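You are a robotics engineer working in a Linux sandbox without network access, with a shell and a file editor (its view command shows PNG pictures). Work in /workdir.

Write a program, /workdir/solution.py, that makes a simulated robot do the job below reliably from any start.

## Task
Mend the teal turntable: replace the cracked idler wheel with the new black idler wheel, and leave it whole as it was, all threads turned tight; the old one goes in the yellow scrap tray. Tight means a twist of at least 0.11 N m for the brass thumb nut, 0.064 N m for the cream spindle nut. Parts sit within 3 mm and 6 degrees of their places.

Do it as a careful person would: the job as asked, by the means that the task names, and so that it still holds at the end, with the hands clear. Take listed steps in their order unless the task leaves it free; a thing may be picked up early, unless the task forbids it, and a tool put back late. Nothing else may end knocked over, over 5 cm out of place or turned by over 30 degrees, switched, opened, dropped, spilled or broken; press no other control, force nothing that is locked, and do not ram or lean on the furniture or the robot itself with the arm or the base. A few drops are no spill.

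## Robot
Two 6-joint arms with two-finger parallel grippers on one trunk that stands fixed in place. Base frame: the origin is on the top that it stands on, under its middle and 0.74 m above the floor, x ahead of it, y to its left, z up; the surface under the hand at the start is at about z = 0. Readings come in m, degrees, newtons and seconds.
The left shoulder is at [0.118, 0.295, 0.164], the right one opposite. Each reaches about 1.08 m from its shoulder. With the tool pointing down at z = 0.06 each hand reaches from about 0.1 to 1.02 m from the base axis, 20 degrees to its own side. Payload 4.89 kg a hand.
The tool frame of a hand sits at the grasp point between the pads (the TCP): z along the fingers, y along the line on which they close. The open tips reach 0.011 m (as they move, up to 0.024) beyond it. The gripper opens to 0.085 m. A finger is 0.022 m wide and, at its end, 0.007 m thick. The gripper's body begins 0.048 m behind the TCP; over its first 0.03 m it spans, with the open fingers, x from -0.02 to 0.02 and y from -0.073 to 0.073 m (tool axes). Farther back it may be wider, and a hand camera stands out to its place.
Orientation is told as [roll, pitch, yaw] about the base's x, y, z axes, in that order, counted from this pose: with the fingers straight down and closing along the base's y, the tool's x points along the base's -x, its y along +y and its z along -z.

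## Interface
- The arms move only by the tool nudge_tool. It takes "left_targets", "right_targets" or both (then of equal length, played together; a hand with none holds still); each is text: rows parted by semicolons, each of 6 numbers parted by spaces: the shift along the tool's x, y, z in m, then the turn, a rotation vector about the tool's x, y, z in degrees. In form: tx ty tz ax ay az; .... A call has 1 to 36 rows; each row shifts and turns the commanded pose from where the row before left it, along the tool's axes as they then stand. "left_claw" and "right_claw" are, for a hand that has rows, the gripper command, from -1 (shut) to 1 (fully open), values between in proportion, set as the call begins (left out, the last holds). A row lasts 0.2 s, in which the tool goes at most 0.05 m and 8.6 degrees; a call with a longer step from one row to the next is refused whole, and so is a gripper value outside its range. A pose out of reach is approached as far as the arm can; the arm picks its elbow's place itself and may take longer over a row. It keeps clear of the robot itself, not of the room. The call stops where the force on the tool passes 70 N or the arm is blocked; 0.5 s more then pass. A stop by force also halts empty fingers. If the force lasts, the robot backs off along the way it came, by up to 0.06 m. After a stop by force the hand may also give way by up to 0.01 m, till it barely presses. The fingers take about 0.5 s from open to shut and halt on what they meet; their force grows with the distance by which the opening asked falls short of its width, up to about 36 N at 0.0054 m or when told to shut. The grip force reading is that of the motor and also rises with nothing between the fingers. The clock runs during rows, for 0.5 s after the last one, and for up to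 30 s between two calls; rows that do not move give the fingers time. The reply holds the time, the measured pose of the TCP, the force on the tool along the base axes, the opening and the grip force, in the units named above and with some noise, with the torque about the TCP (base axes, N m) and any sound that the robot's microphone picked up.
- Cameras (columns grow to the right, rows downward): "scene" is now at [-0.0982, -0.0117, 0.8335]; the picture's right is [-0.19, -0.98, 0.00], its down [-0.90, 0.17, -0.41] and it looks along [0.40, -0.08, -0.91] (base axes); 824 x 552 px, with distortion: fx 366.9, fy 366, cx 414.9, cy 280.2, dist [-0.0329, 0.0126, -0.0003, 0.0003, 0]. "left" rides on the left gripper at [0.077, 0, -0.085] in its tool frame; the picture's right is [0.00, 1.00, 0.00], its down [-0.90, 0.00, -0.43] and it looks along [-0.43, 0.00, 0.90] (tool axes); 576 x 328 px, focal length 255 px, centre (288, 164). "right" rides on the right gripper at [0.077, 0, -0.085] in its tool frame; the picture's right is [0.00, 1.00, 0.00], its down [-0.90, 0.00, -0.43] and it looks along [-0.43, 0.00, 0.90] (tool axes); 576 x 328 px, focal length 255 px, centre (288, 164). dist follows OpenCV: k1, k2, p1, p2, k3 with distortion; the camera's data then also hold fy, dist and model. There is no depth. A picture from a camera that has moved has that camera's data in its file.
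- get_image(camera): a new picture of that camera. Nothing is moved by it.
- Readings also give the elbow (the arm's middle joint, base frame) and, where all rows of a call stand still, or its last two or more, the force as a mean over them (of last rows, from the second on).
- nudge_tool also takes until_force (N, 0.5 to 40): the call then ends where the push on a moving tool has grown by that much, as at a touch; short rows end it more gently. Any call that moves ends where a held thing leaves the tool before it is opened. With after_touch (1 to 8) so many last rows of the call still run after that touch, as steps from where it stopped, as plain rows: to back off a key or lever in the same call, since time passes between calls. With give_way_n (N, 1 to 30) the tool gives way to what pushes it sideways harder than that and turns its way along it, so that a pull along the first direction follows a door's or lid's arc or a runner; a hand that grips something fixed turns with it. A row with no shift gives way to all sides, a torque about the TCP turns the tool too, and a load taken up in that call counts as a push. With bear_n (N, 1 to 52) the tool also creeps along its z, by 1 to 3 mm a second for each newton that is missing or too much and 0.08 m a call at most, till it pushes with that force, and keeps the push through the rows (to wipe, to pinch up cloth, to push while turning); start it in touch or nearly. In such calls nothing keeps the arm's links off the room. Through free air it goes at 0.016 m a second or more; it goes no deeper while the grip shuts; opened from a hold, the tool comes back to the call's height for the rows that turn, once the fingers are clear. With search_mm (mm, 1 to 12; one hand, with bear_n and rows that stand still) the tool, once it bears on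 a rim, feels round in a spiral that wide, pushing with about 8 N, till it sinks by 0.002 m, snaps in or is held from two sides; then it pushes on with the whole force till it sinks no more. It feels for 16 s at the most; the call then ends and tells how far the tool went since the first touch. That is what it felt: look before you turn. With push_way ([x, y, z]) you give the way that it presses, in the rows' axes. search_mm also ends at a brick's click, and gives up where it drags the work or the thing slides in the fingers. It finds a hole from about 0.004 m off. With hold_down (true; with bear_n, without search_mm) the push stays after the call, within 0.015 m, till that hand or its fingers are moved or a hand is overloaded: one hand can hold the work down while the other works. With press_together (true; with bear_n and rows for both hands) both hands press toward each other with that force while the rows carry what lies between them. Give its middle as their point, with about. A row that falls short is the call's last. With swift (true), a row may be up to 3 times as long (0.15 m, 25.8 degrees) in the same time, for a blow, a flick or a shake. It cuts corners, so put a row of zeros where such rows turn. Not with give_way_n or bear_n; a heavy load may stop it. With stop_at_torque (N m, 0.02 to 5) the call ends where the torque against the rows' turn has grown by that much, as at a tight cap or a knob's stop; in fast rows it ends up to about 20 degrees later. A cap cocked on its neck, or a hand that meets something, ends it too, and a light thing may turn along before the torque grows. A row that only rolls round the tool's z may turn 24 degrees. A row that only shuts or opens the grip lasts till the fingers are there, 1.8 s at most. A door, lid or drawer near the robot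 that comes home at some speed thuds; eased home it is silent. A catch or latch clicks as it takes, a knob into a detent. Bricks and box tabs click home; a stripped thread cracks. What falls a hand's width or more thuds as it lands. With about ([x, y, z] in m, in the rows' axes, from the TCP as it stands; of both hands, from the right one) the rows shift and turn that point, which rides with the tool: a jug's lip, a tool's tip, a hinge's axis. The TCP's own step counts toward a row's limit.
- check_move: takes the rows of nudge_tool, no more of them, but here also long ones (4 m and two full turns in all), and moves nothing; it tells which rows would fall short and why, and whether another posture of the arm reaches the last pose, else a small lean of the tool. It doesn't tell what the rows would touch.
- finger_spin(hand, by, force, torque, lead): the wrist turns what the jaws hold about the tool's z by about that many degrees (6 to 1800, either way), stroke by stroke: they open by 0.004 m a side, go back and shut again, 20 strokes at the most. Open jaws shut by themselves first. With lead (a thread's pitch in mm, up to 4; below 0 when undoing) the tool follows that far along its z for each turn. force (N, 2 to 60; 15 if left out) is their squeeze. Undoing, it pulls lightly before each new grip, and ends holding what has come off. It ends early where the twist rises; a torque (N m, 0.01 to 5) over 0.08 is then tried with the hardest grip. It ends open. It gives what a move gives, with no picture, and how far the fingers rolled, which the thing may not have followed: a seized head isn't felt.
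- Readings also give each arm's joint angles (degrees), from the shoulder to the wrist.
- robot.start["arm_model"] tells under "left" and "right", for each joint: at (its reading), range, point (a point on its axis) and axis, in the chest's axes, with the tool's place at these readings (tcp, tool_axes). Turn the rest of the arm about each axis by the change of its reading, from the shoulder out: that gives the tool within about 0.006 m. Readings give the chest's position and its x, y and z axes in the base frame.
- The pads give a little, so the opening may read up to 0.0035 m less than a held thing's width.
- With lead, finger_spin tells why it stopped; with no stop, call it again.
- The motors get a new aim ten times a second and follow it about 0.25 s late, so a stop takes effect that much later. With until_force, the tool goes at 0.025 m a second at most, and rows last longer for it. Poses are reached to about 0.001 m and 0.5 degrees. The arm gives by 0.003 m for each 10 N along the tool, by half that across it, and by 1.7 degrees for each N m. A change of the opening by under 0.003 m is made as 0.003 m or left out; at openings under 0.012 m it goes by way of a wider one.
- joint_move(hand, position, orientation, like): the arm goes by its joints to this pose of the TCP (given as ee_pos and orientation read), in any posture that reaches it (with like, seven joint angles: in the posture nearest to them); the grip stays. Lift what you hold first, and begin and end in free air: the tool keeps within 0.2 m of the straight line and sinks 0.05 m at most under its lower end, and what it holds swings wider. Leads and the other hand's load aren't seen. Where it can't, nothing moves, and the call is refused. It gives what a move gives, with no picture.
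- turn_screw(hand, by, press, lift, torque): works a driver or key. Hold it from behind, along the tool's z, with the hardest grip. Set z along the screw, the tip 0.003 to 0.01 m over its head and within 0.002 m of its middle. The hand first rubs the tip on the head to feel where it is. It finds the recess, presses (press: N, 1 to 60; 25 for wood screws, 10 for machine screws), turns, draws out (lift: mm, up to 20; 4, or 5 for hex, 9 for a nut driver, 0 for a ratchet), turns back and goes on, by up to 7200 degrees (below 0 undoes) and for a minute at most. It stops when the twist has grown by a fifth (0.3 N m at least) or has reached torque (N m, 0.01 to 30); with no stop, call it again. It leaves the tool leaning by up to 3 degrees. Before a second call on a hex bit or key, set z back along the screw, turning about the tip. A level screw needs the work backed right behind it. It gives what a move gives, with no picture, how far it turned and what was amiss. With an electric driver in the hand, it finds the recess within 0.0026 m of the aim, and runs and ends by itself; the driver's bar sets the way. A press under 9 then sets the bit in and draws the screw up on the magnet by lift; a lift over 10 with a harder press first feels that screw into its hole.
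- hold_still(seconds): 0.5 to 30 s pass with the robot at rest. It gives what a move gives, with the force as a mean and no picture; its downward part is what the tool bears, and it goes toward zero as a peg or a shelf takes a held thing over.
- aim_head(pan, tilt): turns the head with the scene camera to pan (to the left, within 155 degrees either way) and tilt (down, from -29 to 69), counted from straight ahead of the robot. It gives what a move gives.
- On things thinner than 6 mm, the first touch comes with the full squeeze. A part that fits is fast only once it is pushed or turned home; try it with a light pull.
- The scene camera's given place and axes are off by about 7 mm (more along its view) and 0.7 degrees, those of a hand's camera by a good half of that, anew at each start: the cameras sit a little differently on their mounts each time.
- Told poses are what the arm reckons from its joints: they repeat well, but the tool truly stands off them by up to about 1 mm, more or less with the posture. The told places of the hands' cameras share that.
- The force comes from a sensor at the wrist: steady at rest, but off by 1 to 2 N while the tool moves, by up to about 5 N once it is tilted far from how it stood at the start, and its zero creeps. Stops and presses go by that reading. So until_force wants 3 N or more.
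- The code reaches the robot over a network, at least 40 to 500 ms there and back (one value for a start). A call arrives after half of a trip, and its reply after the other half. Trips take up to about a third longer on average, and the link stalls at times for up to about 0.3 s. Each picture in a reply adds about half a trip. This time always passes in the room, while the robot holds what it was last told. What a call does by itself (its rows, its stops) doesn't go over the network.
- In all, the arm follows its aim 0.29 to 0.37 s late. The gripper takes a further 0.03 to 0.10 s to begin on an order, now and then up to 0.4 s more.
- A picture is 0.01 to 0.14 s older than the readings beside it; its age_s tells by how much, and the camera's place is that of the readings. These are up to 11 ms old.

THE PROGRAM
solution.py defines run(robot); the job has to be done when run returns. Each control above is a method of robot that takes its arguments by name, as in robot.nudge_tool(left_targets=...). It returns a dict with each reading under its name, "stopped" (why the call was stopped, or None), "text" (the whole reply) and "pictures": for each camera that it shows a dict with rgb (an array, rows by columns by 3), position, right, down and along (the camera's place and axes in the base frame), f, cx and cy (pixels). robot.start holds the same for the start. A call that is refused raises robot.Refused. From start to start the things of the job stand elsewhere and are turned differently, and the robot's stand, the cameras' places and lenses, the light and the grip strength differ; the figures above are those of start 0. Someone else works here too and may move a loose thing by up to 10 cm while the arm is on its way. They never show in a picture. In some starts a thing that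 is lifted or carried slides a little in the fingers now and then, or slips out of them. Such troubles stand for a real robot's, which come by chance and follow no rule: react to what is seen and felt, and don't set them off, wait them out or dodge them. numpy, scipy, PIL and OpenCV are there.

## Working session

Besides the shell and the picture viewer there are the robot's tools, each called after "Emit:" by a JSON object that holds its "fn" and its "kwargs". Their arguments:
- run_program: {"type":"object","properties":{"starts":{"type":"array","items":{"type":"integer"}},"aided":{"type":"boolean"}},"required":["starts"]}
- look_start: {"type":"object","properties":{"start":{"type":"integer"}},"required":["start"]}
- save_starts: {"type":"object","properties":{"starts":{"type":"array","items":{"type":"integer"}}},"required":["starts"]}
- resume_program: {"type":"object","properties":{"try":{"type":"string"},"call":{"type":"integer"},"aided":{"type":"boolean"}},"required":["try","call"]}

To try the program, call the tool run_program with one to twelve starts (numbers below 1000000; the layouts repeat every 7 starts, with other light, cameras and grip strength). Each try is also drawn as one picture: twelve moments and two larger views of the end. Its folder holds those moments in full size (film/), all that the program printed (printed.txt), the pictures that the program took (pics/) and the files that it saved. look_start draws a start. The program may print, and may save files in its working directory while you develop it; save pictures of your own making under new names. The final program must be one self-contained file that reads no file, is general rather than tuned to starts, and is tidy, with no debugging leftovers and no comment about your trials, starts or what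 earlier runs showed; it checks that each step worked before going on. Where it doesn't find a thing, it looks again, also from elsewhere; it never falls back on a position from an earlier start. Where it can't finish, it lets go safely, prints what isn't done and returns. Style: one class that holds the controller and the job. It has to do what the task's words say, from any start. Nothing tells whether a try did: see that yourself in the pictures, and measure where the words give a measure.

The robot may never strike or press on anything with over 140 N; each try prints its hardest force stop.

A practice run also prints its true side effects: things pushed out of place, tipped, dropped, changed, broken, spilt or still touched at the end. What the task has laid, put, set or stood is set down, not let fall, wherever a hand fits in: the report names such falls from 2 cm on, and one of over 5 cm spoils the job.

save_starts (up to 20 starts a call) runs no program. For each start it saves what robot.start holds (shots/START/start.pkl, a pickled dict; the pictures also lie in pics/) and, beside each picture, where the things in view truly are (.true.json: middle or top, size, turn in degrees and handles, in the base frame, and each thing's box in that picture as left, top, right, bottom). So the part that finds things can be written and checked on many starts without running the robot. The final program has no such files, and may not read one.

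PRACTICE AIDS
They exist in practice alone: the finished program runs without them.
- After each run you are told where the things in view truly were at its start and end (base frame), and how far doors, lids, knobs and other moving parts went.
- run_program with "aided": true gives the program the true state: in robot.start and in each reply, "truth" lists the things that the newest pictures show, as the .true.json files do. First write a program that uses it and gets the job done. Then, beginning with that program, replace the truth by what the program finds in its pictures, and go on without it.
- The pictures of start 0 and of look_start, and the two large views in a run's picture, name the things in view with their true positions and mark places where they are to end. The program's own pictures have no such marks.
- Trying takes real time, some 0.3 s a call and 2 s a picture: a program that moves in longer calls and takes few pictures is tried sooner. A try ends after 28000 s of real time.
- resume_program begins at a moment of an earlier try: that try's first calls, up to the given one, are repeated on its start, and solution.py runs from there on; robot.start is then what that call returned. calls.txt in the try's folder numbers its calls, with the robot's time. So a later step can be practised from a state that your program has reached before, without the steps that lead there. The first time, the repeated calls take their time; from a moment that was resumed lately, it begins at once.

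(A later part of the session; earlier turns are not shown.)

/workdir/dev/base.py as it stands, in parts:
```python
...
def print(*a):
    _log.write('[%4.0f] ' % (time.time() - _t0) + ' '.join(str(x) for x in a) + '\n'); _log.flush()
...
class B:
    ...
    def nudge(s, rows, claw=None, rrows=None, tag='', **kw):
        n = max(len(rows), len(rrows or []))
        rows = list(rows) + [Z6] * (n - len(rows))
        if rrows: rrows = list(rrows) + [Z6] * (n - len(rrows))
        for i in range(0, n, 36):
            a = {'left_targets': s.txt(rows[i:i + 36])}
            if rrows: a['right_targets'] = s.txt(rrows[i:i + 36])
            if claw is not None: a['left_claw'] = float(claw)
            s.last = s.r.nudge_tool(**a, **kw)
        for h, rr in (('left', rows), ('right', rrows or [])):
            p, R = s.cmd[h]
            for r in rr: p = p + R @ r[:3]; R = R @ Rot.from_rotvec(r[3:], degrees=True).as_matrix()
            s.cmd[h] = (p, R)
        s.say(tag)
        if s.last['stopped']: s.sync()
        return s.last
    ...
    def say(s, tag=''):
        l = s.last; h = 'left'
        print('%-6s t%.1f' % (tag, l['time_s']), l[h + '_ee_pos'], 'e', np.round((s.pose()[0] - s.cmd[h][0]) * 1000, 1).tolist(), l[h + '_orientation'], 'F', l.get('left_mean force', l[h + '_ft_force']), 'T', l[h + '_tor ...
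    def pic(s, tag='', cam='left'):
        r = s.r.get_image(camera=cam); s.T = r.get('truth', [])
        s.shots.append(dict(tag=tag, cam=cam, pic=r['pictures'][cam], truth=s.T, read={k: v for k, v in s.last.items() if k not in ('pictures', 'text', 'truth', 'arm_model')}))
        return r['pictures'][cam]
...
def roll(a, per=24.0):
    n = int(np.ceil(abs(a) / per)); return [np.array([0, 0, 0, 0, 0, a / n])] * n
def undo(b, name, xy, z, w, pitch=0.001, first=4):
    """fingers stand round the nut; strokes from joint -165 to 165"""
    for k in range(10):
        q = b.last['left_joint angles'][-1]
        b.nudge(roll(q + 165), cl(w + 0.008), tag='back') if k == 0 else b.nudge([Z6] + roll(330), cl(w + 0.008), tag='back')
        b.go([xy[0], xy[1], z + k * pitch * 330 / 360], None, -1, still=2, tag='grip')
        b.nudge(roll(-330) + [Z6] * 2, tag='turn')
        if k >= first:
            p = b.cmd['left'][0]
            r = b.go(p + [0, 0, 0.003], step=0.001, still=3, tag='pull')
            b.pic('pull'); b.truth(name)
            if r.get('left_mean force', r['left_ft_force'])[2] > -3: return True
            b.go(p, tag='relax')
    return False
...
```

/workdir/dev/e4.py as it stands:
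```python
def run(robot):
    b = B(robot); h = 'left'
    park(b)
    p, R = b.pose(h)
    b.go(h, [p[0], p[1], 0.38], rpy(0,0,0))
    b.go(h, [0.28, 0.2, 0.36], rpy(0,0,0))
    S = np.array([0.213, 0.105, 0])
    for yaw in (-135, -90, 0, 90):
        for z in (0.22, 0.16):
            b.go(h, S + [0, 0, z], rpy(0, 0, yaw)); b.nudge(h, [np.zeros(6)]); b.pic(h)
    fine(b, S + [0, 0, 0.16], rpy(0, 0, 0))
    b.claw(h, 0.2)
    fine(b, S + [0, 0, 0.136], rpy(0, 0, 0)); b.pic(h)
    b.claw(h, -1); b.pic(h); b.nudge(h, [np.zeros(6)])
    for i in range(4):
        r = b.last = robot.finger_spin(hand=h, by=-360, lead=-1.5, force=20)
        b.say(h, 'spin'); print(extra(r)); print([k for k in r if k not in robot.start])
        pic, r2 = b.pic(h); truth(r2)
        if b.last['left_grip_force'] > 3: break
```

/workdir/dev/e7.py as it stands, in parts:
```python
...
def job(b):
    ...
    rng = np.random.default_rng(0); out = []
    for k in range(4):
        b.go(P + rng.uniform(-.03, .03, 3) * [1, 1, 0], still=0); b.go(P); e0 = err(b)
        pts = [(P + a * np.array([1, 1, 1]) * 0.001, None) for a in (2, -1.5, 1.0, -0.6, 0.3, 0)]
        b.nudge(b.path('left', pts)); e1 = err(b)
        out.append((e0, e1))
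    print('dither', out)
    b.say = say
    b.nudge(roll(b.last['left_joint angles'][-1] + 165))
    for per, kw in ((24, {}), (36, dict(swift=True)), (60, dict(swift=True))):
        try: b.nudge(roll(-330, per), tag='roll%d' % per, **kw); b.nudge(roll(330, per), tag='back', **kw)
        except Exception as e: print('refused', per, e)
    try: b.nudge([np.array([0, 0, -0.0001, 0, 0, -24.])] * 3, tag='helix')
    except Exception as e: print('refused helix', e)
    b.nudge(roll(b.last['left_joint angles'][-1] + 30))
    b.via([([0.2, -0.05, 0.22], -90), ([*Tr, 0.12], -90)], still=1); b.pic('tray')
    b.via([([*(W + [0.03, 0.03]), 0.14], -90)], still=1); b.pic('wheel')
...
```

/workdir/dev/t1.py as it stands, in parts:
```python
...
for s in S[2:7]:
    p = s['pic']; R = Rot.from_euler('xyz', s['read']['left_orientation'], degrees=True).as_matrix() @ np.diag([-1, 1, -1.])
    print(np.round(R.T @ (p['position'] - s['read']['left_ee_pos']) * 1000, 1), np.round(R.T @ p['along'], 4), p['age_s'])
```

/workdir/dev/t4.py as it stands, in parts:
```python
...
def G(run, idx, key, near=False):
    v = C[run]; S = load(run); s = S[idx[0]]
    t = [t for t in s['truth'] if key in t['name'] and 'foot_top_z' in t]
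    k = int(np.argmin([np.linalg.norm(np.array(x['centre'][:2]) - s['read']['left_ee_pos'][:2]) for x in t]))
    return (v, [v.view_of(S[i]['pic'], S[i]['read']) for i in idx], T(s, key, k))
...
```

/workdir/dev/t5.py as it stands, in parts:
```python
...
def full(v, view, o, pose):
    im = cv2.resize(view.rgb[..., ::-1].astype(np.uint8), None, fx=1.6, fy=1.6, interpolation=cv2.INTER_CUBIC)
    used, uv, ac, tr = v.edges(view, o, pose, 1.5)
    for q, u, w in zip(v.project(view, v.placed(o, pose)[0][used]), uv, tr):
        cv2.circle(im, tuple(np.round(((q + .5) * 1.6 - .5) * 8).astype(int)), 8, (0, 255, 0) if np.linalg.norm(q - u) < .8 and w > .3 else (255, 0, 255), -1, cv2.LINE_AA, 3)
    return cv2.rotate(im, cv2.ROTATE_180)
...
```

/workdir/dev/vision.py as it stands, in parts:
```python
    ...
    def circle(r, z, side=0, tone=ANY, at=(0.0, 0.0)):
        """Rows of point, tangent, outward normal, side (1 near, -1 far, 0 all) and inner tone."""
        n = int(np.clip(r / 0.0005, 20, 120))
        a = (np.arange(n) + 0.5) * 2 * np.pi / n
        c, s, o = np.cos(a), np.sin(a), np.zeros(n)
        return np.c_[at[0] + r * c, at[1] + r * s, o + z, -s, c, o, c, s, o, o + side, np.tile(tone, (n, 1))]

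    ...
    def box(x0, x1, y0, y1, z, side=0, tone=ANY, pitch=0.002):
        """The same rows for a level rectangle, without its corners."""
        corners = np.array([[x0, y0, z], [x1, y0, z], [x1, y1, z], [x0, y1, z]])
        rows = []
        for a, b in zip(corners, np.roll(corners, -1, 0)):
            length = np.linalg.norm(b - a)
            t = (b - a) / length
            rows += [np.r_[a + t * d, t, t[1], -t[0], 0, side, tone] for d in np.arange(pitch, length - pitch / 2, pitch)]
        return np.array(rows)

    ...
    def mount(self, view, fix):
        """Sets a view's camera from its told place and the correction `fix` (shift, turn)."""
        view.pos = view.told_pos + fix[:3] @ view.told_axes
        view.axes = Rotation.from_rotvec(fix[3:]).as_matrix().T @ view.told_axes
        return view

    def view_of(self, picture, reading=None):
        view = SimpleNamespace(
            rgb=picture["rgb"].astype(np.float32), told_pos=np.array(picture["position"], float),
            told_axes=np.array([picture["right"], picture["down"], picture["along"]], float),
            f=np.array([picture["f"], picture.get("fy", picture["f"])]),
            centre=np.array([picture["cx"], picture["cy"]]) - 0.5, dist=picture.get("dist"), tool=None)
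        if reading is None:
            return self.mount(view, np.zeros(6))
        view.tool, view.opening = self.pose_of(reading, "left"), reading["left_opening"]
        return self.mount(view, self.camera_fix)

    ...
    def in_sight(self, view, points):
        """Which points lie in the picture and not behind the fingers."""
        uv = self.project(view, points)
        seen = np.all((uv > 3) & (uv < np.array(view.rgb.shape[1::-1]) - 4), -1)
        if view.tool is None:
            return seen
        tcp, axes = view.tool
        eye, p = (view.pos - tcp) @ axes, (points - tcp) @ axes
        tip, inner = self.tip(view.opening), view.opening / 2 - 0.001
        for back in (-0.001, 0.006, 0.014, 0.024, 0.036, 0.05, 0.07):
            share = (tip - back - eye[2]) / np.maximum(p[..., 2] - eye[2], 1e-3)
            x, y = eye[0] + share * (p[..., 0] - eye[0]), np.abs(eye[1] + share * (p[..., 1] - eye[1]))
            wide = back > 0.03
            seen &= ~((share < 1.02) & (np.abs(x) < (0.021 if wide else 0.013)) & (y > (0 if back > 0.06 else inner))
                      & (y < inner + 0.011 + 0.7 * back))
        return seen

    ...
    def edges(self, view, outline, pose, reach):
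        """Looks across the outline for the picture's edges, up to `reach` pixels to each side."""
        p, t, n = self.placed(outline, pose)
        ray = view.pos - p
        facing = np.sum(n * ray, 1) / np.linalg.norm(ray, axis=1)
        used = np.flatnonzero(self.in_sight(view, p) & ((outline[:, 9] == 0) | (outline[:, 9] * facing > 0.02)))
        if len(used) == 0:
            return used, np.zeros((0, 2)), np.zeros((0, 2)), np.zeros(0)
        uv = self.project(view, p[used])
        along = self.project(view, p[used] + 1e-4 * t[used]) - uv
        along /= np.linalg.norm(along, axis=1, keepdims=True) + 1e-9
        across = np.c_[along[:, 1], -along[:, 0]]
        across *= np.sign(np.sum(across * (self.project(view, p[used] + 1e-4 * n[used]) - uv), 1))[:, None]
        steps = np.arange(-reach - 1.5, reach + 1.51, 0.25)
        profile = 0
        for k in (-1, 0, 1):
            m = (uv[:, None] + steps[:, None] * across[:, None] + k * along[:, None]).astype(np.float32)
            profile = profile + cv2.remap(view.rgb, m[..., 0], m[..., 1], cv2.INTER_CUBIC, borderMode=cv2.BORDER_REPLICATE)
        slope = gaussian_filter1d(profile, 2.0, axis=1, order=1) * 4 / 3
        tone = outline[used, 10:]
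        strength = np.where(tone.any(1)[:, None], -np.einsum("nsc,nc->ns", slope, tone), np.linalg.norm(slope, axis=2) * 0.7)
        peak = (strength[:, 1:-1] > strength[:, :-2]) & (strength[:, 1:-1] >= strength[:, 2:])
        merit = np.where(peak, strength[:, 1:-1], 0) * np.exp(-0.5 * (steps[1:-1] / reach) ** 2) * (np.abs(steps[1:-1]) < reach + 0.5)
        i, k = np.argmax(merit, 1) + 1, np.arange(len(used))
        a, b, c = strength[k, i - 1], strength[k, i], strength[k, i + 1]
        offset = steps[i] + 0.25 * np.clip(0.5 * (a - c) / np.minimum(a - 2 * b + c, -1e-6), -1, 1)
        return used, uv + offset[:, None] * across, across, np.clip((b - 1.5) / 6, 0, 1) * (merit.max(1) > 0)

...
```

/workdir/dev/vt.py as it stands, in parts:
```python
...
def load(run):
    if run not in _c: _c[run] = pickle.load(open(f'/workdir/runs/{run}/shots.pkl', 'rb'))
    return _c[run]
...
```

View /workdir/v/a.png

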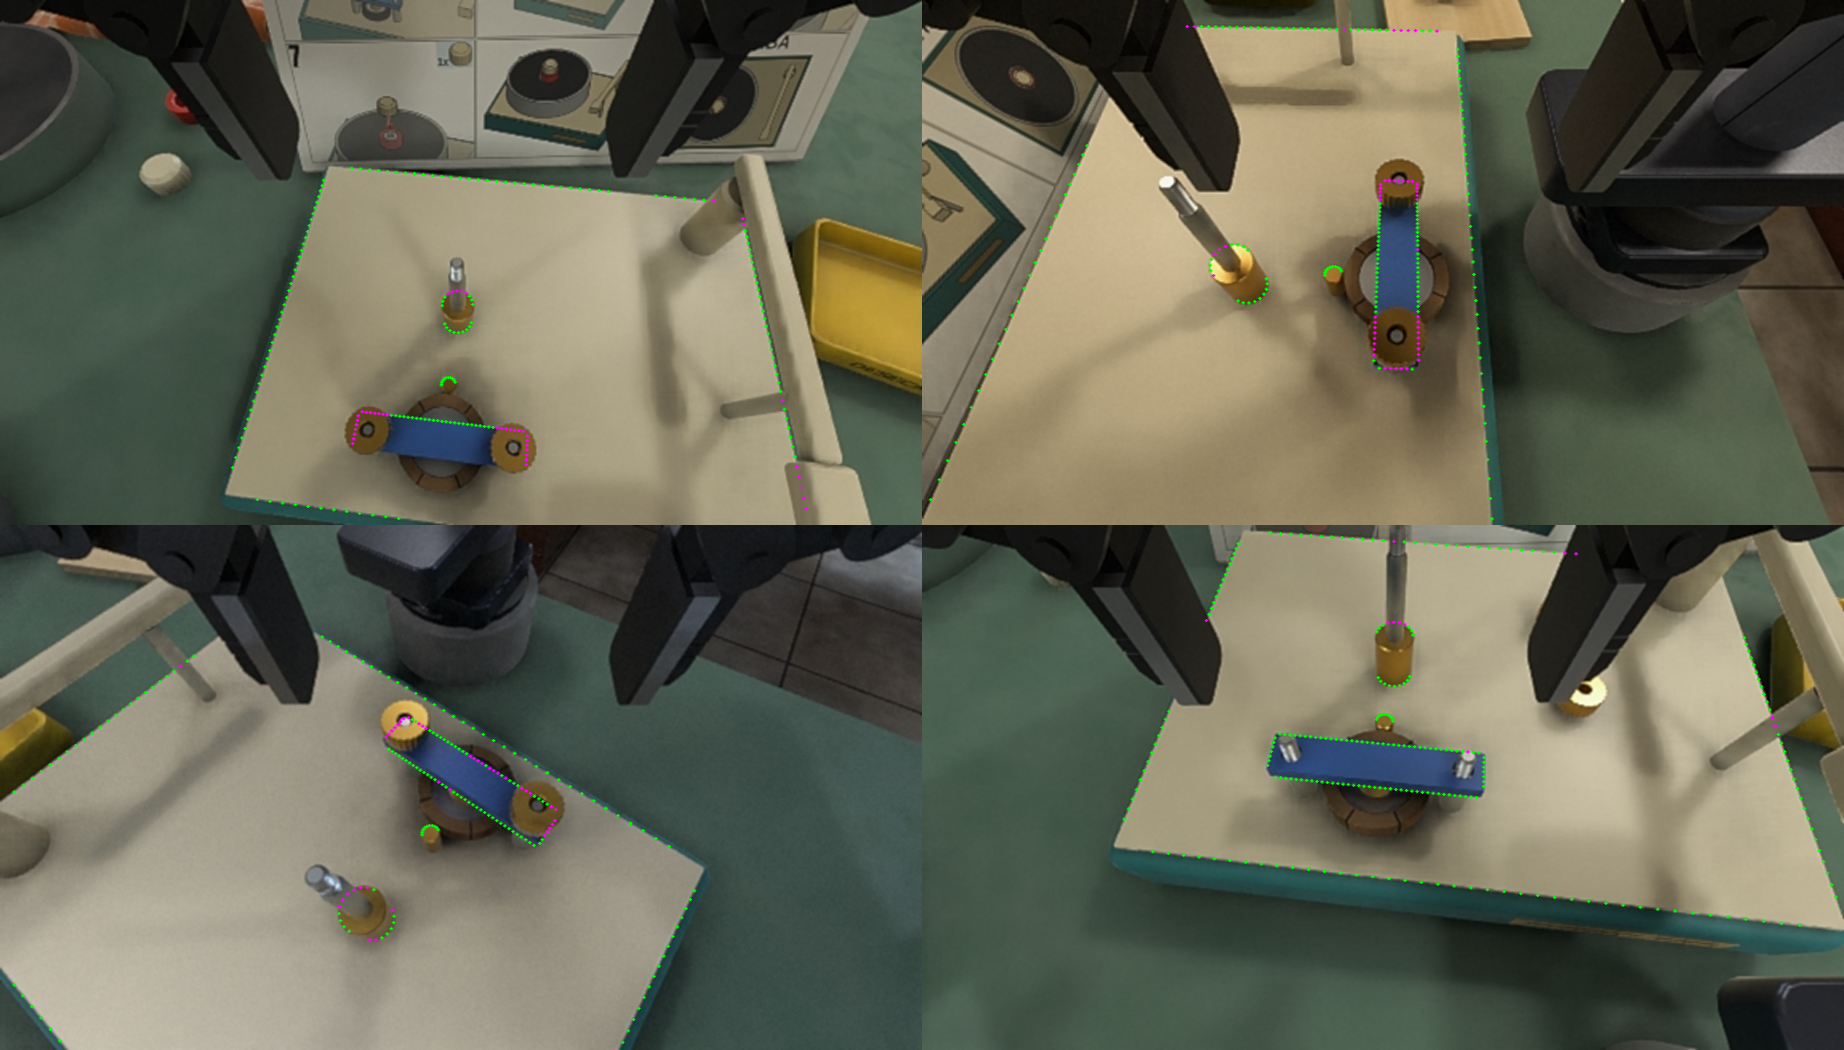

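```bash
cd /workdir; cat > dev/core.py <<'E'
"""Mends the teal turntable: takes it apart, swaps the idler wheel and builds it up again.

The left arm does the work. Everything is found by fitting its outline to the edges in the
pictures. A pose is (x, y, z of the foot, yaw in radians) in the base frame; lengths are in m.
"""
from types import SimpleNamespace

import cv2
import numpy as np
from scipy.ndimage import gaussian_filter1d
from scipy.spatial.transform import Rotation

# Colour mixes in which the inside of an outline is brighter than what lies round it.
DARK, LIGHT, CREAM = (-0.4, -0.4, -0.2), (0.35, 0.4, 0.25), (0.7, 0.0, -0.2)
RED, BLUE, BRASS = (0.7, -0.7, 0.0), (-0.7, 0.0, 0.7), (0.5, 0.2, -0.7)

UP = np.array([0.0, 0.0, 1.0])
STILL = np.zeros(6)
FINGERS_DOWN = np.diag([-1.0, 1.0, -1.0])
FULL_OPENING = 0.0853
CRUISE = 0.162          # TCP height at which the fingers and a small part clear the turntable
WRIST_LIMIT = 165.0     # usable travel of the last joint to each side, degrees
DECK = 0.046
PITCH = 0.001           # of all three threads
THREAD = 0.006          # the length over which a tight nut is engaged
TRIES = 6


class TurntableMender:
    """The controller and the job."""

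    def __init__(self, robot):
        self.robot = robot
        self.reading = robot.start
        self.camera_fix = np.zeros(6)
        self.held = None
        self.describe_things()

    # ------------------------------------------------------------------ the job

    def run(self):
        steps = [
            ("find the turntable", self.get_ready),
            ("take off the cream spindle nut", lambda: self.take_off(self.spindle_nut)),
            ("take off the red centre ring", lambda: self.take_off(self.ring)),
            ("take off the platter", lambda: self.take_off(self.platter)),
            ("take off the first brass thumb nut", lambda: self.take_off(self.thumb_nuts[0])),
            ("take off the second brass thumb nut", lambda: self.take_off(self.thumb_nuts[1])),
            ("take off the blue keeper bar", lambda: self.take_off(self.bar)),
            ("put the cracked wheel in the scrap tray", lambda: self.take_off(self.old_wheel)),
            ("fit the new wheel", lambda: self.put_on(self.new_wheel)),
            ("fit the blue keeper bar", lambda: self.put_on(self.bar)),
            ("screw on the first brass thumb nut", lambda: self.put_on(self.thumb_nuts[0])),
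            ("screw on the second brass thumb nut", lambda: self.put_on(self.thumb_nuts[1])),
            ("fit the platter", lambda: self.put_on(self.platter)),
            ("fit the red centre ring", lambda: self.put_on(self.ring)),
            ("screw on the cream spindle nut", lambda: self.put_on(self.spindle_nut)),
        ]
        for number, (_, step) in enumerate(steps):
            try:
                step()
            except (RuntimeError, self.robot.Refused) as trouble:
                print(f"Stopped: {trouble}. Not done: {'; '.join(name for name, _ in steps[number:])}.")
                break
        else:
            print("The turntable is mended.")
        self.withdraw()

    def get_ready(self):
        self.clear_right_arm()
        scene = self.look("scene")
        for thing in (self.platter, self.tray, self.new_wheel):
            thing.pose = self.spot_from_afar(scene, thing)
        self.choose_parking()
        self.calibrate()
        views = self.two_views(self.platter.pose, -90)
        self.chassis.pose = self.spot(views[1], self.chassis, self.platter.pose, 0.004, [0.0], any_yaw=True)[0]
        self.locate_chassis(self.platter, views)

    def take_off(self, part):
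        """Frees a part and sets it down in its place."""
        if part.pose is None or part is self.platter:
            part.pose = self.seat(part)
        for _ in range(TRIES):
            views = self.locate(part)
            if part.parked and self.is_parked(part):
                return
            if not part.parked:
                self.locate_chassis(part, views)
            if part.twist and self.is_seated(part, THREAD + 0.002):
                self.unscrew(part)
            elif not self.pick(part):
                continue
            part.parked = True
            if self.lift(part):
                self.park(part)
        raise RuntimeError(f"the {part.name} could not be set aside")

    def put_on(self, part):
        """Brings a part to its seat and, if it is a nut, screws it tight."""
        for _ in range(TRIES):
            views = self.locate(part)
            if np.linalg.norm(part.pose[:2] - self.seat(part)[:2]) < 0.02:
                self.locate_chassis(part, views)
                if self.is_seated(part, THREAD + 0.003 if part.twist else 0.0015):
                    if not part.twist or self.screw_tight(part):
                        part.parked = False
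                        return
            if self.pick(part) and self.lift(part) and not self.insert(part) and self.held:
                self.park(part)
        raise RuntimeError(f"the {part.name} would not go on")

    def withdraw(self):
        """Sets down what is held and takes the hand well clear."""
        try:
            if self.held:
                self.park(self.held)
        except (RuntimeError, self.robot.Refused):
            self.set_down(self.held, 0.0)
        self.shift(UP * max(0.3 - self.tcp[2], 0.0))

    # ------------------------------------------------------------------ the things

    def describe_things(self):
        """Outlines and measures. Seats and places on the deck are given from the spindle, with x
        toward the tone arm and y away from the idler."""
        circle, box = self.circle, self.box

        def thing(name, outlines, **more):
            usual = dict(pose=None, symmetry=0, floors=[0.0, DECK], twist=0, parked=False, parking=None, turn=0,
                         cruise=CRUISE, on_deck=None)
            return SimpleNamespace(name=name, outline=np.vstack(outlines), **{**usual, **more})

        def drum(r, low, high, tone):
            return np.vstack([circle(r, high, -1, tone), circle(r, low, 1, tone)])

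        self.mat = circle(0.0887, 0.042, 0, DARK)
        self.chassis = thing("turntable", [box(-0.105, 0.181, -0.103, 0.103, DECK, 0, CREAM, 0.006)],
                             symmetry=2 * np.pi, floors=[0.0], height=DECK)
        self.tray = thing("scrap tray", [box(-0.06, 0.06, -0.05, 0.05, 0.025, -1, BRASS, 0.008),
                                         box(-0.058, 0.058, -0.048, 0.048, 0.004, 1, BRASS, 0.008)],
                          symmetry=np.pi, floors=[0.0], height=0.025)
        # tips: height of the fingertips over the foot; entry: height at which the foot meets its peg.
        self.spindle_nut = thing(
            "cream spindle nut", [drum(0.0158, 0.001, 0.015, LIGHT), circle(0.012, 0.0183, 1, LIGHT)[::2]],
            width=0.032, height=0.018, tips=0.003, seat=(0, 0, 0.1095), entry=0.124, twist=0.064)
        self.ring = thing(
            "red centre ring", [drum(0.0189, 0.001, 0.015, RED), circle(0.0132, 0.015, 1, DARK)],
            width=0.038, height=0.015, tips=0.002, seat=(0, 0, 0.094), entry=0.11)
        self.platter = thing(
            "platter", [self.mat, circle(0.0118, 0.0576, 0, LIGHT), circle(0.0196, 0.042, 1, LIGHT)],
            width=0.024, height=0.057, tips=0.044, seat=(0, 0, 0.052), entry=0.107, cruise=0.215, floors=[0.052, 0.0])
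        self.thumb_nuts = [thing(
            "brass thumb nut", [drum(0.0096, 0.004, 0.012, BRASS), circle(0.0034, 0.012, 0, DARK)],
            width=0.02, height=0.012, tips=0.002, seat=(x, -0.0668, 0.0745), entry=0.085, twist=0.11, on_deck=place)
            for x, place in ((0.032, (0.072, 0.066)), (-0.032, (0.032, 0.072)))]
        self.bar = thing(
            "blue keeper bar", [box(-0.0397, 0.0397, -0.0079, 0.0079, z, side, BLUE) for z, side in ((0.006, -1), (0, 1))],
            width=0.016, height=0.006, tips=0.0008, seat=(0, -0.0668, 0.0685), entry=0.085, symmetry=np.pi,
            on_deck=(-0.045, 0.072))
        self.old_wheel, self.new_wheel = [thing(
            name, [drum(0.0217, 0.0012, 0.0102, DARK), circle(0.0158, 0.0093, 0, LIGHT),
                   circle(0.0079, 0.016, -1, BRASS), circle(0.0032, 0.016, 0, DARK)],
            width=0.044, height=0.016, tips=0.001, seat=(0, -0.0668, 0.052), entry=0.069, turn=45, floors=floors)
            for name, floors in (("cracked idler wheel", [0.004, DECK]), ("black idler wheel", [0.016, 0.0, DECK]))]
        self.parts = [self.spindle_nut, self.ring, self.platter, *self.thumb_nuts, self.bar, self.old_wheel, self.new_wheel]

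    def on_chassis(self, x, y, z):
        """The pose of a place that is given in the turntable's own axes."""
        pose = self.chassis.pose
        return np.r_[pose[:2] + Rotation.from_rotvec(UP * pose[3]).apply([x, y, 0])[:2], z, pose[3]]

    def seat(self, part):
        return self.on_chassis(*part.seat)

    def is_seated(self, part, slack):
        off = part.pose - self.seat(part)
        return np.linalg.norm(off[:2]) < 0.0025 and -0.002 < off[2] < slack

    def is_parked(self, part):
        if part is self.old_wheel:
            off = Rotation.from_rotvec(-UP * self.tray.pose[3]).apply(part.pose[:3] - self.tray.pose[:3])
            return np.all(np.abs(off) < [0.04, 0.03, 0.008])
        return np.linalg.norm(part.pose[:2] - part.parking[:2]) < 0.03 and abs(part.pose[2] - part.parking[2]) < 0.004

    def grip_yaw(self, part, pose):
        """The hand's yaw, in degrees, for a part at this pose."""
        if part.symmetry:
            yaw = np.degrees(pose[3])
        elif self.chassis.pose is not None and np.linalg.norm(pose[:2] - self.chassis.pose[:2]) < 0.13:
            yaw = np.degrees(self.chassis.pose[3]) + part.turn
        else:
            yaw = -90.0
        return (yaw + 140) % 180 - 140

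    def grip_point(self, part):
        return part.pose[:3] + UP * (part.tips + self.tip(part.width))

    # ------------------------------------------------------------------ handling

    def straddle(self, part):
        """Lowers the open fingers round a part; false if they touch anything on the way."""
        point, yaw = self.grip_point(part), self.grip_yaw(part, part.pose)
        self.travel(point, yaw, opening=part.width + (0.009 if part.turn else 0.012))
        self.align(point + UP * (part.height - part.tips + 0.003), yaw)
        if self.feel_down(self.tcp[2] - point[2], 5, 0.004):
            self.shift(UP * 0.02)
            return False
        return True

    def grip(self, part):
        self.play([STILL] * 2, opening=0)
        return self.grips(part)

    def grips(self, part):
        return -0.004 < self.reading["left_opening"] - part.width < 0.002 and self.reading["left_grip_force"] > 8

    def take_over(self, part):
        """Notes where the gripped part is in the hand."""
        self.held = part
        part.offset = (part.pose[:3] - self.tcp) @ self.axes * [1, 0, 1]

    def pick(self, part):
        if not self.straddle(part):
            return False
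        if not self.grip(part):
            self.release(part)
            return False
        self.take_over(part)
        return True

    def release(self, part):
        self.held = None
        self.play([STILL] * 2, opening=part.width + 0.009)
        self.shift(UP * (part.height - part.tips + 0.004), step=0.01)

    def still_held(self, part):
        """Follows the held part's pose; notes it as lost if the fingers are empty."""
        part.pose = np.r_[self.tcp + self.axes @ part.offset, np.radians(self.yaw)]
        if not self.grips(part):
            self.held = None
        return self.held is not None

    def lift(self, part):
        """Draws the held part gently off what it sits on and up to the carrying height."""
        clear = part.entry - part.pose[2] + 0.003 if part.pose[2] > part.seat[2] - 0.003 else 0.012
        self.shift(UP * max(clear, 0.008), step=0.005)
        if self.still_held(part):
            self.shift(UP * max(part.cruise - self.tcp[2], 0.0))
        return self.still_held(part)

    def carry(self, part, pose, yaw):
        """Carries the held part to above a pose; false if it is lost on the way."""
        self.travel(pose, yaw, part.cruise)
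        return self.still_held(part)

    def check_hold(self, part):
        """Looks how the part lies in the fingers now; false if it is lost or sits askew."""
        if not self.still_held(part):
            return False
        self.fit([self.look()], part.outline, np.r_[part.pose, 0, 0], [0.001, 0.001, 0.003, 0, 0.05, 0.05], 8)
        return True

    def hand_for(self, part, point, yaw):
        """Where the TCP has to be for the held part's foot to be at a point."""
        return point[:3] - self.tool_axes(yaw) @ part.offset

    def park(self, part):
        """Sets the held part down in its place on the table, on the deck or in the tray."""
        if part is self.old_wheel:
            self.locate(self.tray)
            part.parking = self.tray.pose + [0, 0, 0.004, 0]
        elif part.on_deck:
            part.parking = self.on_chassis(*part.on_deck, DECK)
        yaw = self.grip_yaw(part, part.parking)
        if self.carry(part, part.parking, yaw):
            self.check_hold(part)
            self.go((self.hand_for(part, part.parking + [0, 0, 0.012, 0], yaw), yaw))
            if self.still_held(part):
                self.set_down(part, part.parking[2])

    def set_down(self, part, floor):
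        self.feel_down(part.pose[2] - floor + 0.008, 3, 0.002)
        self.still_held(part)
        part.pose[2] = floor
        self.release(part)

    def insert(self, part):
        """Lowers the held part onto its peg and lets go of it there; false if it does not go on."""
        yaw = self.grip_yaw(part, self.seat(part))
        for _ in range(3):
            if not self.carry(part, self.seat(part), yaw if part is self.platter else self.other_yaw(yaw)):
                return False
            if part is not self.platter:
                self.locate_chassis(part, self.two_views(self.seat(part), yaw))
            if not self.check_hold(part):
                return False
            seat, yaw = self.seat(part), self.grip_yaw(part, self.seat(part))
            home = seat[2] + (THREAD if part.twist else 0)
            self.align(self.hand_for(part, np.r_[seat[:2], part.entry + 0.004], yaw), yaw)
            if not self.still_held(part):
                return False
            self.feel_down(part.pose[2] - home + 0.005, 6, 0.003 if part is self.platter else 0.0015)
            if self.still_held(part) and part.pose[2] > home + 0.0015:
                self.play([STILL] * 2, bear_n=8, search_mm=3)
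            if not self.still_held(part):
                return False
            if part.pose[2] < home + 0.0015:
                self.release(part)
                return True
            if not self.lift(part):
                return False
        return False

    # ------------------------------------------------------------------ threads

    def regrip(self, nut, wrist):
        """Opens, winds the wrist back to this angle and grips the nut at its present height."""
        rise = self.grip_point(nut)[2] - self.tcp[2]
        self.play([STILL] + self.roll_rows(self.wrist - wrist, -rise if abs(rise) > 0.001 else 0), opening=nut.width + 0.008)
        if not self.grip(nut):
            raise RuntimeError(f"the fingers missed the {nut.name}")

    def turn_nut(self, nut, degrees, rate=24.0, **options):
        """Turns the gripped nut clockwise (below 0: undoes it), following the thread; gives the turn made."""
        before = self.wrist
        self.play(self.roll_rows(degrees, PITCH * degrees / 360, rate), **options)
        turned = before - self.wrist
        nut.pose[2] = np.clip(nut.pose[2] - PITCH * turned / 360, nut.seat[2], nut.seat[2] + THREAD)
        return turned

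    def comes_off(self, nut):
        """Pulls lightly at the gripped nut; if it holds, the hand goes back."""
        self.shift(UP * 0.003, step=0.001, rest=3)
        if self.force[2] > -4:
            nut.pose[2] += 0.003
            return True
        self.shift(-UP * 0.003)
        return False

    def unscrew(self, nut):
        if not self.straddle(nut):
            raise RuntimeError(f"the fingers do not get round the {nut.name}")
        for _ in range(14):
            self.regrip(nut, -WRIST_LIMIT)
            self.turn_nut(nut, -2 * WRIST_LIMIT)
            if nut.pose[2] > nut.seat[2] + THREAD - 0.0003 and self.comes_off(nut):
                return self.take_over(nut)
        raise RuntimeError(f"the {nut.name} does not come off")

    def screw_tight(self, nut):
        """Screws down a nut that sits on its stud; false if its thread does not catch."""
        if not self.straddle(nut):
            return False
        for stroke in range(5):
            self.regrip(nut, WRIST_LIMIT)
            self.turn_nut(nut, 2 * WRIST_LIMIT, **(dict(bear_n=4) if stroke == 0 else {}))
            if stroke == 1 and self.comes_off(nut):
                self.shift(-UP * 0.003)
                self.release(nut)
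                return False
        tight = self.tighten(nut)
        self.release(nut)
        return tight

    def tighten(self, nut):
        for _ in range(4):
            self.regrip(nut, WRIST_LIMIT)
            self.turn_nut(nut, 2 * WRIST_LIMIT, 6, stop_at_torque=0.04)
            if self.reading["stopped"]:
                break
        for _ in range(12):
            self.play([STILL] * 2)
            self.play([STILL] * 2)
            if abs(self.reading["left_torque"][2]) > 1.6 * nut.twist:
                return True
            self.turn_nut(nut, 12, 1.5, stop_at_torque=0.05)
        return True

    # ------------------------------------------------------------------ finding

    def spot_from_afar(self, scene, thing):
        found = self.spot(scene, thing, np.array([0.25, 0.0]), 0.5, thing.floors[:1], any_yaw=True)
        return found[0] if found else None

    def choose_parking(self):
        """Picks bare patches of table, within easy reach, for the platter, the spindle nut and the ring."""
        base = self.arm_base("left")
        self.travel(base + [0.29, -0.02], 0, 0.36)
        view, cell = self.look(), 0.005
        ground = np.stack([*np.meshgrid(base[0] + np.arange(0.1, 0.65, cell), base[1] + np.arange(-0.35, 0.35, cell)),
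                           np.zeros((140, 110))], -1)
        uv = self.project(view, ground).astype(np.float32)
        rgb = cv2.remap(cv2.blur(view.rgb, (3, 3)), uv[..., 0], uv[..., 1], cv2.INTER_LINEAR) + 4
        hue, seen = np.log(rgb[..., ::2] / rgb[..., 1:2]), self.in_sight(view, ground)
        table = np.median(hue[seen & (hue[..., 0] < -0.12)], axis=0)
        bare = seen & (np.linalg.norm(hue - table, axis=-1) < 0.16)
        bare = cv2.medianBlur(bare.astype(np.uint8), 3)
        room = cv2.distanceTransform(np.pad(bare, 1), cv2.DIST_L2, 5)[1:-1, 1:-1] * cell
        xy = ground[..., :2]
        spare = np.where(np.linalg.norm(xy - base, axis=-1) > 0.29, 0.0, -1.0)
        for part, wanted, radius in ((self.platter, 0.12, 0.094), (self.spindle_nut, 0.07, 0.016), (self.ring, 0.07, 0.019)):
            side = 0.03 if part is self.platter else -0.03
            merit = spare + np.minimum(room, wanted) + side * (xy[..., 1] - base[1]) - 0.02 * (xy[..., 0] - base[0])
            best = np.unravel_index(np.argmax(merit), merit.shape)
            if room[best] < radius + 0.01:
                raise RuntimeError(f"there is no room on the table for the {part.name}")
            part.parking = np.r_[xy[best], 0, 0]
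            room = np.minimum(room, np.linalg.norm(xy - xy[best], axis=-1) - radius + 0.015)

    def calibrate(self):
        """Finds how the hand camera sits on its mount, from several views of the platter's mat."""
        for guess in self.places_to_look(self.platter):
            self.travel(guess, -90, 0.24)
            found = self.spot(self.look(), self.platter, guess, 0.15, self.platter.floors[:1], least=0.0)
            if not found:
                continue
            views = []
            for yaw, off in ((-90, [0, 0, 0.22]), (-90, [0, 0, CRUISE]), (0, [0, 0, CRUISE]), (90, [0, 0, CRUISE]),
                             (90, [0.02, 0.02, 0.22])):
                self.go((np.r_[found[0][:2], 0] + off, yaw))
                views.append(self.look())
            start = np.r_[found[0][:2], self.platter.seat[2], 0]
            self.platter.pose, quality = self.fit(views, self.mat, start, [0.02, 0.02, 0, 0], 16, calibrate=True)
            if quality > 0.85:
                return
            self.camera_fix = np.zeros(6)
        raise RuntimeError("the platter was not found")

    def places_to_look(self, thing):
        """Where the thing was last seen, then where the scene camera sees it, then all round."""
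        if thing.pose is not None:
            yield thing.pose
            yield thing.pose
        pose = self.spot_from_afar(self.look("scene"), thing)
        if pose is not None:
            yield pose

    def locate(self, thing):
        """Finds a thing and measures its pose from two views above it, which it gives back."""
        for guess in self.places_to_look(thing):
            self.travel(guess, self.other_yaw(self.grip_yaw(thing, guess)))
            view = self.look()
            found = self.spot(view, thing, guess, 0.012, [guess[2]])
            for pose in found or self.spot(view, thing, guess, 0.14, thing.floors, any_yaw=True):
                near = np.linalg.norm(pose[:2] - self.tcp[:2]) < 0.015
                views = self.two_views(pose, self.grip_yaw(thing, pose), view if near else None)
                pose, quality = self.fit(views, thing.outline, pose, [0.004, 0.004, 0.004, 0.1 * bool(thing.symmetry)], 8)
                if quality > 0.6:
                    thing.pose = pose
                    return views
        raise RuntimeError(f"the {thing.name} was not found")

    def locate_chassis(self, part, views):
        """Measures the turntable anew from views taken above a part's seat."""
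        pose, quality = self.fit(views, self.chassis.outline, self.chassis.pose, [0.005, 0.005, 0, 0.05], 16)
        if quality > 0.35:
            self.chassis.pose = pose
        else:
            self.locate(self.chassis)

    def other_yaw(self, yaw):
        return yaw + 90 if yaw < -45 else yaw - 90

    def two_views(self, pose, yaw, first=None):
        """Two pictures from above a pose, a quarter turn apart, the last at this yaw."""
        if first is None:
            self.travel(pose, self.other_yaw(yaw))
            first = self.look()
        self.travel(pose, yaw)
        return [first, self.look()]

    def spot(self, view, thing, centre, radius, floors, any_yaw=False, least=0.55):
        """The poses near a centre, best first, at which a view shows the thing's outline."""
        size = np.linalg.norm(thing.outline[:, :2], axis=1).max()
        scale = view.f[0] / np.linalg.norm(view.pos - np.r_[centre[:2], floors[0] + thing.height])
        blur = np.clip(size * scale / 16, 1.0, 5.0)
        pitch = 1.4 * blur / scale
        line = np.arange(-np.ceil(radius / pitch), np.ceil(radius / pitch) + 1) * pitch
        grid = np.stack(np.meshgrid(line, line), -1).reshape(-1, 2)
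        grid = grid[np.linalg.norm(grid, axis=1) < radius + pitch] + centre[:2]
        yaws = [0.0]
        if thing.symmetry:
            yaws = np.arange(0, thing.symmetry, 2 * pitch / size) if any_yaw else centre[3] + np.array([-2, 0, 2]) * pitch / size
        rows = thing.outline[np.linspace(0, len(thing.outline) - 1, 64).astype(int)]
        smooth = cv2.GaussianBlur(view.rgb, (0, 0), blur)
        fields = {}
        for tone in set(map(tuple, rows[:, 10:])):
            slope = np.dstack(np.gradient(smooth @ np.float32(tone))[::-1])
            fields[tone] = slope / (np.linalg.norm(slope, axis=2, keepdims=True) + np.float32(2.5 / blur))
        trials = []
        for z in floors:
            for yaw in yaws:
                score = self.agreement(view, fields, rows, np.c_[grid, np.full(len(grid), z)], yaw)
                trials += [(score[i], np.r_[grid[i], z, yaw]) for i in np.argsort(-score)[:40]]
        found, tried = [], []
        for score, pose in sorted(trials, key=lambda trial: -trial[0]):
            if len(tried) == 6 or score < 0.2:
                break
            if any(np.linalg.norm(pose[:3] - other[:3]) < 0.4 * size for other in tried):
                continue
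            tried.append(pose)
            spread = [2 * pitch, 2 * pitch, 0.002, 3 * pitch / size * bool(thing.symmetry)]
            pose, quality = self.fit([view], thing.outline, pose, spread, 3 * blur)
            if quality >= least:
                found.append((quality + score, pose))
        return [pose for _, pose in sorted(found, key=lambda entry: -entry[0])]

    def agreement(self, view, fields, rows, places, yaw):
        """For each place, how well the picture's slopes run across an outline that stands there."""
        total, count = np.zeros(len(places)), np.zeros(len(places))
        for row, p, t, n in zip(rows, *self.placed(rows, np.array([0, 0, 0, yaw]))):
            points = places + p
            uv = self.project(view, points)
            along = self.project(view, points + 1e-4 * t) - uv
            inward = np.c_[along[:, 1], -along[:, 0]] / (np.linalg.norm(along, axis=1, keepdims=True) + 1e-9)
            used = (row[9] * ((view.pos - points) @ n) >= 0) & np.all((uv > 0) & (uv < np.array(view.rgb.shape[1::-1]) - 1), 1)
            column, line = np.rint(uv[used]).astype(int).T
            total[used] += np.sum(fields[tuple(row[10:])][line, column] * inward[used], 1)
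            count += used
        return total / np.maximum(count, 0.4 * len(rows))

    # ------------------------------------------------------------------ outlines

    @staticmethod
    def circle(r, z, side, tone):
        """Rows of point, tangent, outward normal, side (1 near, -1 far, 0 all) and inner tone."""
        n = int(np.clip(r / 0.0004, 20, 120))
        a = (np.arange(n) + 0.5) * 2 * np.pi / n
        c, s, o = np.cos(a), np.sin(a), np.zeros(n)
        return np.c_[r * c, r * s, o + z, -s, c, o, c, s, o, o + side, np.tile(tone, (n, 1))]

    @staticmethod
    def box(x0, x1, y0, y1, z, side, tone, pitch=0.002):
        """The same rows for a level rectangle, without its corners."""
        corners = np.array([[x0, y0, z], [x1, y0, z], [x1, y1, z], [x0, y1, z]])
        rows = []
        for a, b in zip(corners, np.roll(corners, -1, 0)):
            length = np.linalg.norm(b - a)
            t = (b - a) / length
            rows += [np.r_[a + t * d, t, t[1], -t[0], 0, side, tone] for d in np.arange(pitch, length - pitch / 2, pitch)]
        return np.array(rows)

    @staticmethod
    def placed(outline, pose):
        """An outline's points, tangents and normals at a pose, which may add a lean about x and y."""
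        turn = Rotation.from_euler("zxy", np.r_[pose[3:], 0, 0][:3]).as_matrix()
        return outline[:, :3] @ turn.T + pose[:3], outline[:, 3:6] @ turn.T, outline[:, 6:9] @ turn.T

    # ------------------------------------------------------------------ seeing

    def look(self, camera="left"):
        picture = self.robot.get_image(camera=camera)["pictures"][camera]
        view = SimpleNamespace(
            rgb=picture["rgb"].astype(np.float32), told_pos=np.array(picture["position"], float),
            told_axes=np.array([picture["right"], picture["down"], picture["along"]], float),
            f=np.array([picture["f"], picture.get("fy", picture["f"])]),
            centre=np.array([picture["cx"], picture["cy"]]) - 0.5, dist=picture.get("dist"), tool=None)
        if camera != "left":
            return self.mount(view, np.zeros(6))
        view.tool, view.opening = (self.tcp, self.axes), self.reading["left_opening"]
        return self.mount(view, self.camera_fix)

    @staticmethod
    def mount(view, fix):
        """Sets a view's camera from its told place and the correction `fix` (shift, turn)."""
        view.pos = view.told_pos + fix[:3] @ view.told_axes
        view.axes = Rotation.from_rotvec(fix[3:]).as_matrix().T @ view.told_axes
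        return view

    @staticmethod
    def project(view, points):
        q = (points - view.pos) @ view.axes.T
        uv = q[..., :2] / np.maximum(q[..., 2:], 1e-3)
        if view.dist is not None:
            r2 = np.minimum(np.sum(uv ** 2, -1, keepdims=True), 2.5)
            uv = uv * (1 + r2 * (view.dist[0] + r2 * view.dist[1]))
        return uv * view.f + view.centre

    def in_sight(self, view, points):
        """Which points lie in the picture and not behind the fingers."""
        uv = self.project(view, points)
        seen = np.all((uv > 3) & (uv < np.array(view.rgb.shape[1::-1]) - 4), -1)
        if view.tool is None:
            return seen
        tcp, axes = view.tool
        eye, p = (view.pos - tcp) @ axes, (points - tcp) @ axes
        tip, inner = self.tip(view.opening), view.opening / 2 - 0.001
        for back in (-0.001, 0.006, 0.014, 0.024, 0.036, 0.05, 0.07):
            share = (tip - back - eye[2]) / np.maximum(p[..., 2] - eye[2], 1e-3)
            x, y = eye[0] + share * (p[..., 0] - eye[0]), np.abs(eye[1] + share * (p[..., 1] - eye[1]))
            seen &= ~((share < 1.02) & (np.abs(x) < (0.021 if back > 0.03 else 0.013))
                      & (y > (0 if back > 0.06 else inner)) & (y < inner + 0.011 + 0.7 * back))
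        return seen

    def edges(self, view, outline, pose, reach):
        """Looks across the outline for the picture's edges, up to `reach` pixels to each side."""
        p, t, n = self.placed(outline, pose)
        ray = view.pos - p
        facing = np.sum(n * ray, 1) / np.linalg.norm(ray, axis=1)
        used = np.flatnonzero(self.in_sight(view, p) & ((outline[:, 9] == 0) | (outline[:, 9] * facing > 0.02)))
        if len(used) == 0:
            return used, np.zeros((0, 2)), np.zeros((0, 2)), np.zeros(0)
        uv = self.project(view, p[used])
        along = self.project(view, p[used] + 1e-4 * t[used]) - uv
        along /= np.linalg.norm(along, axis=1, keepdims=True) + 1e-9
        across = np.c_[along[:, 1], -along[:, 0]]
        across *= np.sign(np.sum(across * (self.project(view, p[used] + 1e-4 * n[used]) - uv), 1))[:, None]
        steps = np.arange(-reach - 1.5, reach + 1.51, 0.25)
        profile = 0
        for k in (-1, 0, 1):
            m = (uv[:, None] + steps[:, None] * across[:, None] + k * along[:, None]).astype(np.float32)
            profile = profile + cv2.remap(view.rgb, m[..., 0], m[..., 1], cv2.INTER_CUBIC, borderMode=cv2.BORDER_REPLICATE)
        slope = gaussian_filter1d(profile, 2.0, axis=1, order=1) * 4 / 3
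        strength = -np.einsum("nsc,nc->ns", slope, outline[used, 10:])
        peak = (strength[:, 1:-1] > strength[:, :-2]) & (strength[:, 1:-1] >= strength[:, 2:])
        merit = peak * strength[:, 1:-1] * np.exp(-0.5 * (steps[1:-1] / reach) ** 2) * (np.abs(steps[1:-1]) < reach + 0.5)
        i, k = np.argmax(merit, 1) + 1, np.arange(len(used))
        a, b, c = strength[k, i - 1], strength[k, i], strength[k, i + 1]
        offset = steps[i] + 0.25 * np.clip(0.5 * (a - c) / np.minimum(a - 2 * b + c, -1e-6), -1, 1)
        return used, uv + offset[:, None] * across, across, np.clip((b - 1.5) / 6, 0, 1) * (merit.max(1) > 0)

    def fit(self, views, outline, pose, spread, reach=4.0, calibrate=False):
        """Moves an outline onto the edges in the views; `spread` says how far each pose value may go.

        Gives the pose and the share of the outline in sight that lies on an edge."""
        pose, spread = np.array(pose, float), np.array(spread, float)
        free = np.flatnonzero(spread > 0)
        start, scale = pose[free], spread[free]
        if calibrate:
            start, scale = np.r_[start, np.zeros(6)], np.r_[scale, 0.004, 0.004, 0.008, [0.007] * 3]
        x = np.zeros(len(start))

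        def apply(x):
            values = start + x * scale
            pose[free] = values[:len(free)]
            if calibrate:
                self.camera_fix = values[len(free):]
                for view in views:
                    self.mount(view, self.camera_fix)

        def misses(x):
            apply(x)
            points = self.placed(outline, pose)[0]
            return np.concatenate([np.sum((self.project(view, points[used]) - uv) * across, 1)
                                   for view, (used, uv, across, _) in zip(views, found)])

        apply(x)
        for width in [w for w in (16.0, 8.0, 4.0, 2.5) if w <= reach] + [1.5, 1.5]:
            found = [self.edges(view, outline, pose, width) for view in views]
            trust = np.concatenate([entry[3] for entry in found])
            if trust.sum() < 5:
                return pose, 0.0
            miss = misses(x)
            slope = np.stack([(misses(x + 1e-3 * e) - miss) * 1e3 for e in np.eye(len(x))], 1)
            step = np.zeros(len(x))
            for soft in (1.0, 0.6, 0.4, 0.3, 0.25, 0.25):
                weight = trust / (1 + ((miss + slope @ step) / (soft * width)) ** 2) ** 2 / (0.3 * width) ** 2
                step = -np.linalg.solve((slope.T * weight) @ slope + np.eye(len(x)), (slope.T * weight) @ miss + x)
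            x = x + step
            apply(x)
        on_edge = (np.abs(misses(x)) < 0.8) * np.minimum(2 * trust, 1)
        return pose, float(on_edge.sum() / max(len(on_edge), 0.2 * len(outline) * len(views)))

    # ------------------------------------------------------------------ moving

    @property
    def tcp(self):
        return np.array(self.reading["left_ee_pos"], float)

    @property
    def axes(self):
        return self.tool_axes(*self.reading["left_orientation"][::-1])

    @property
    def wrist(self):
        return self.reading["left_joint angles"][-1]

    @property
    def yaw(self):
        """The hand's yaw in degrees, counted on through whole turns as the wrist is wound."""
        yaw = self.reading["left_orientation"][2]
        return yaw + 360 * round((self.wrist - self.reading["left_joint angles"][0] - yaw) / 360)

    @property
    def force(self):
        return np.array(self.reading.get("left_mean force", self.reading["left_ft_force"]), float)

    @staticmethod
    def tool_axes(yaw, pitch=0.0, roll=0.0):
        return Rotation.from_euler("xyz", [roll, pitch, yaw], degrees=True).as_matrix() @ FINGERS_DOWN

    @staticmethod
    def tip(opening):
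        """How far the fingertips reach beyond the TCP at this opening."""
        return float(np.interp(opening, [0.016, 0.032, 0.044, 0.06, 0.085], [0.0243, 0.0233, 0.022, 0.019, 0.011]))

    def arm_base(self, hand):
        """Where an arm's first, upright axis meets the table."""
        first = self.robot.start["arm_model"][hand]["joints"][0]
        return np.array(first["point"][:2]) + self.robot.start["chest position"][:2]

    def play(self, rows, opening=None, hand="left", **options):
        """Runs rows on a hand, in as many calls as it takes; false if a call was stopped."""
        if opening is not None:
            options[hand + "_claw"] = float(np.clip(2 * opening / FULL_OPENING - 1, -1, 1))
        for first in range(0, len(rows), 36):
            options[hand + "_targets"] = "; ".join(" ".join(f"{v:.6f}" for v in row) for row in rows[first:first + 36])
            self.reading = self.robot.nudge_tool(**options)
            if self.reading["stopped"]:
                return False
        return True

    @staticmethod
    def line_rows(start, axes, end, end_axes, step=0.048):
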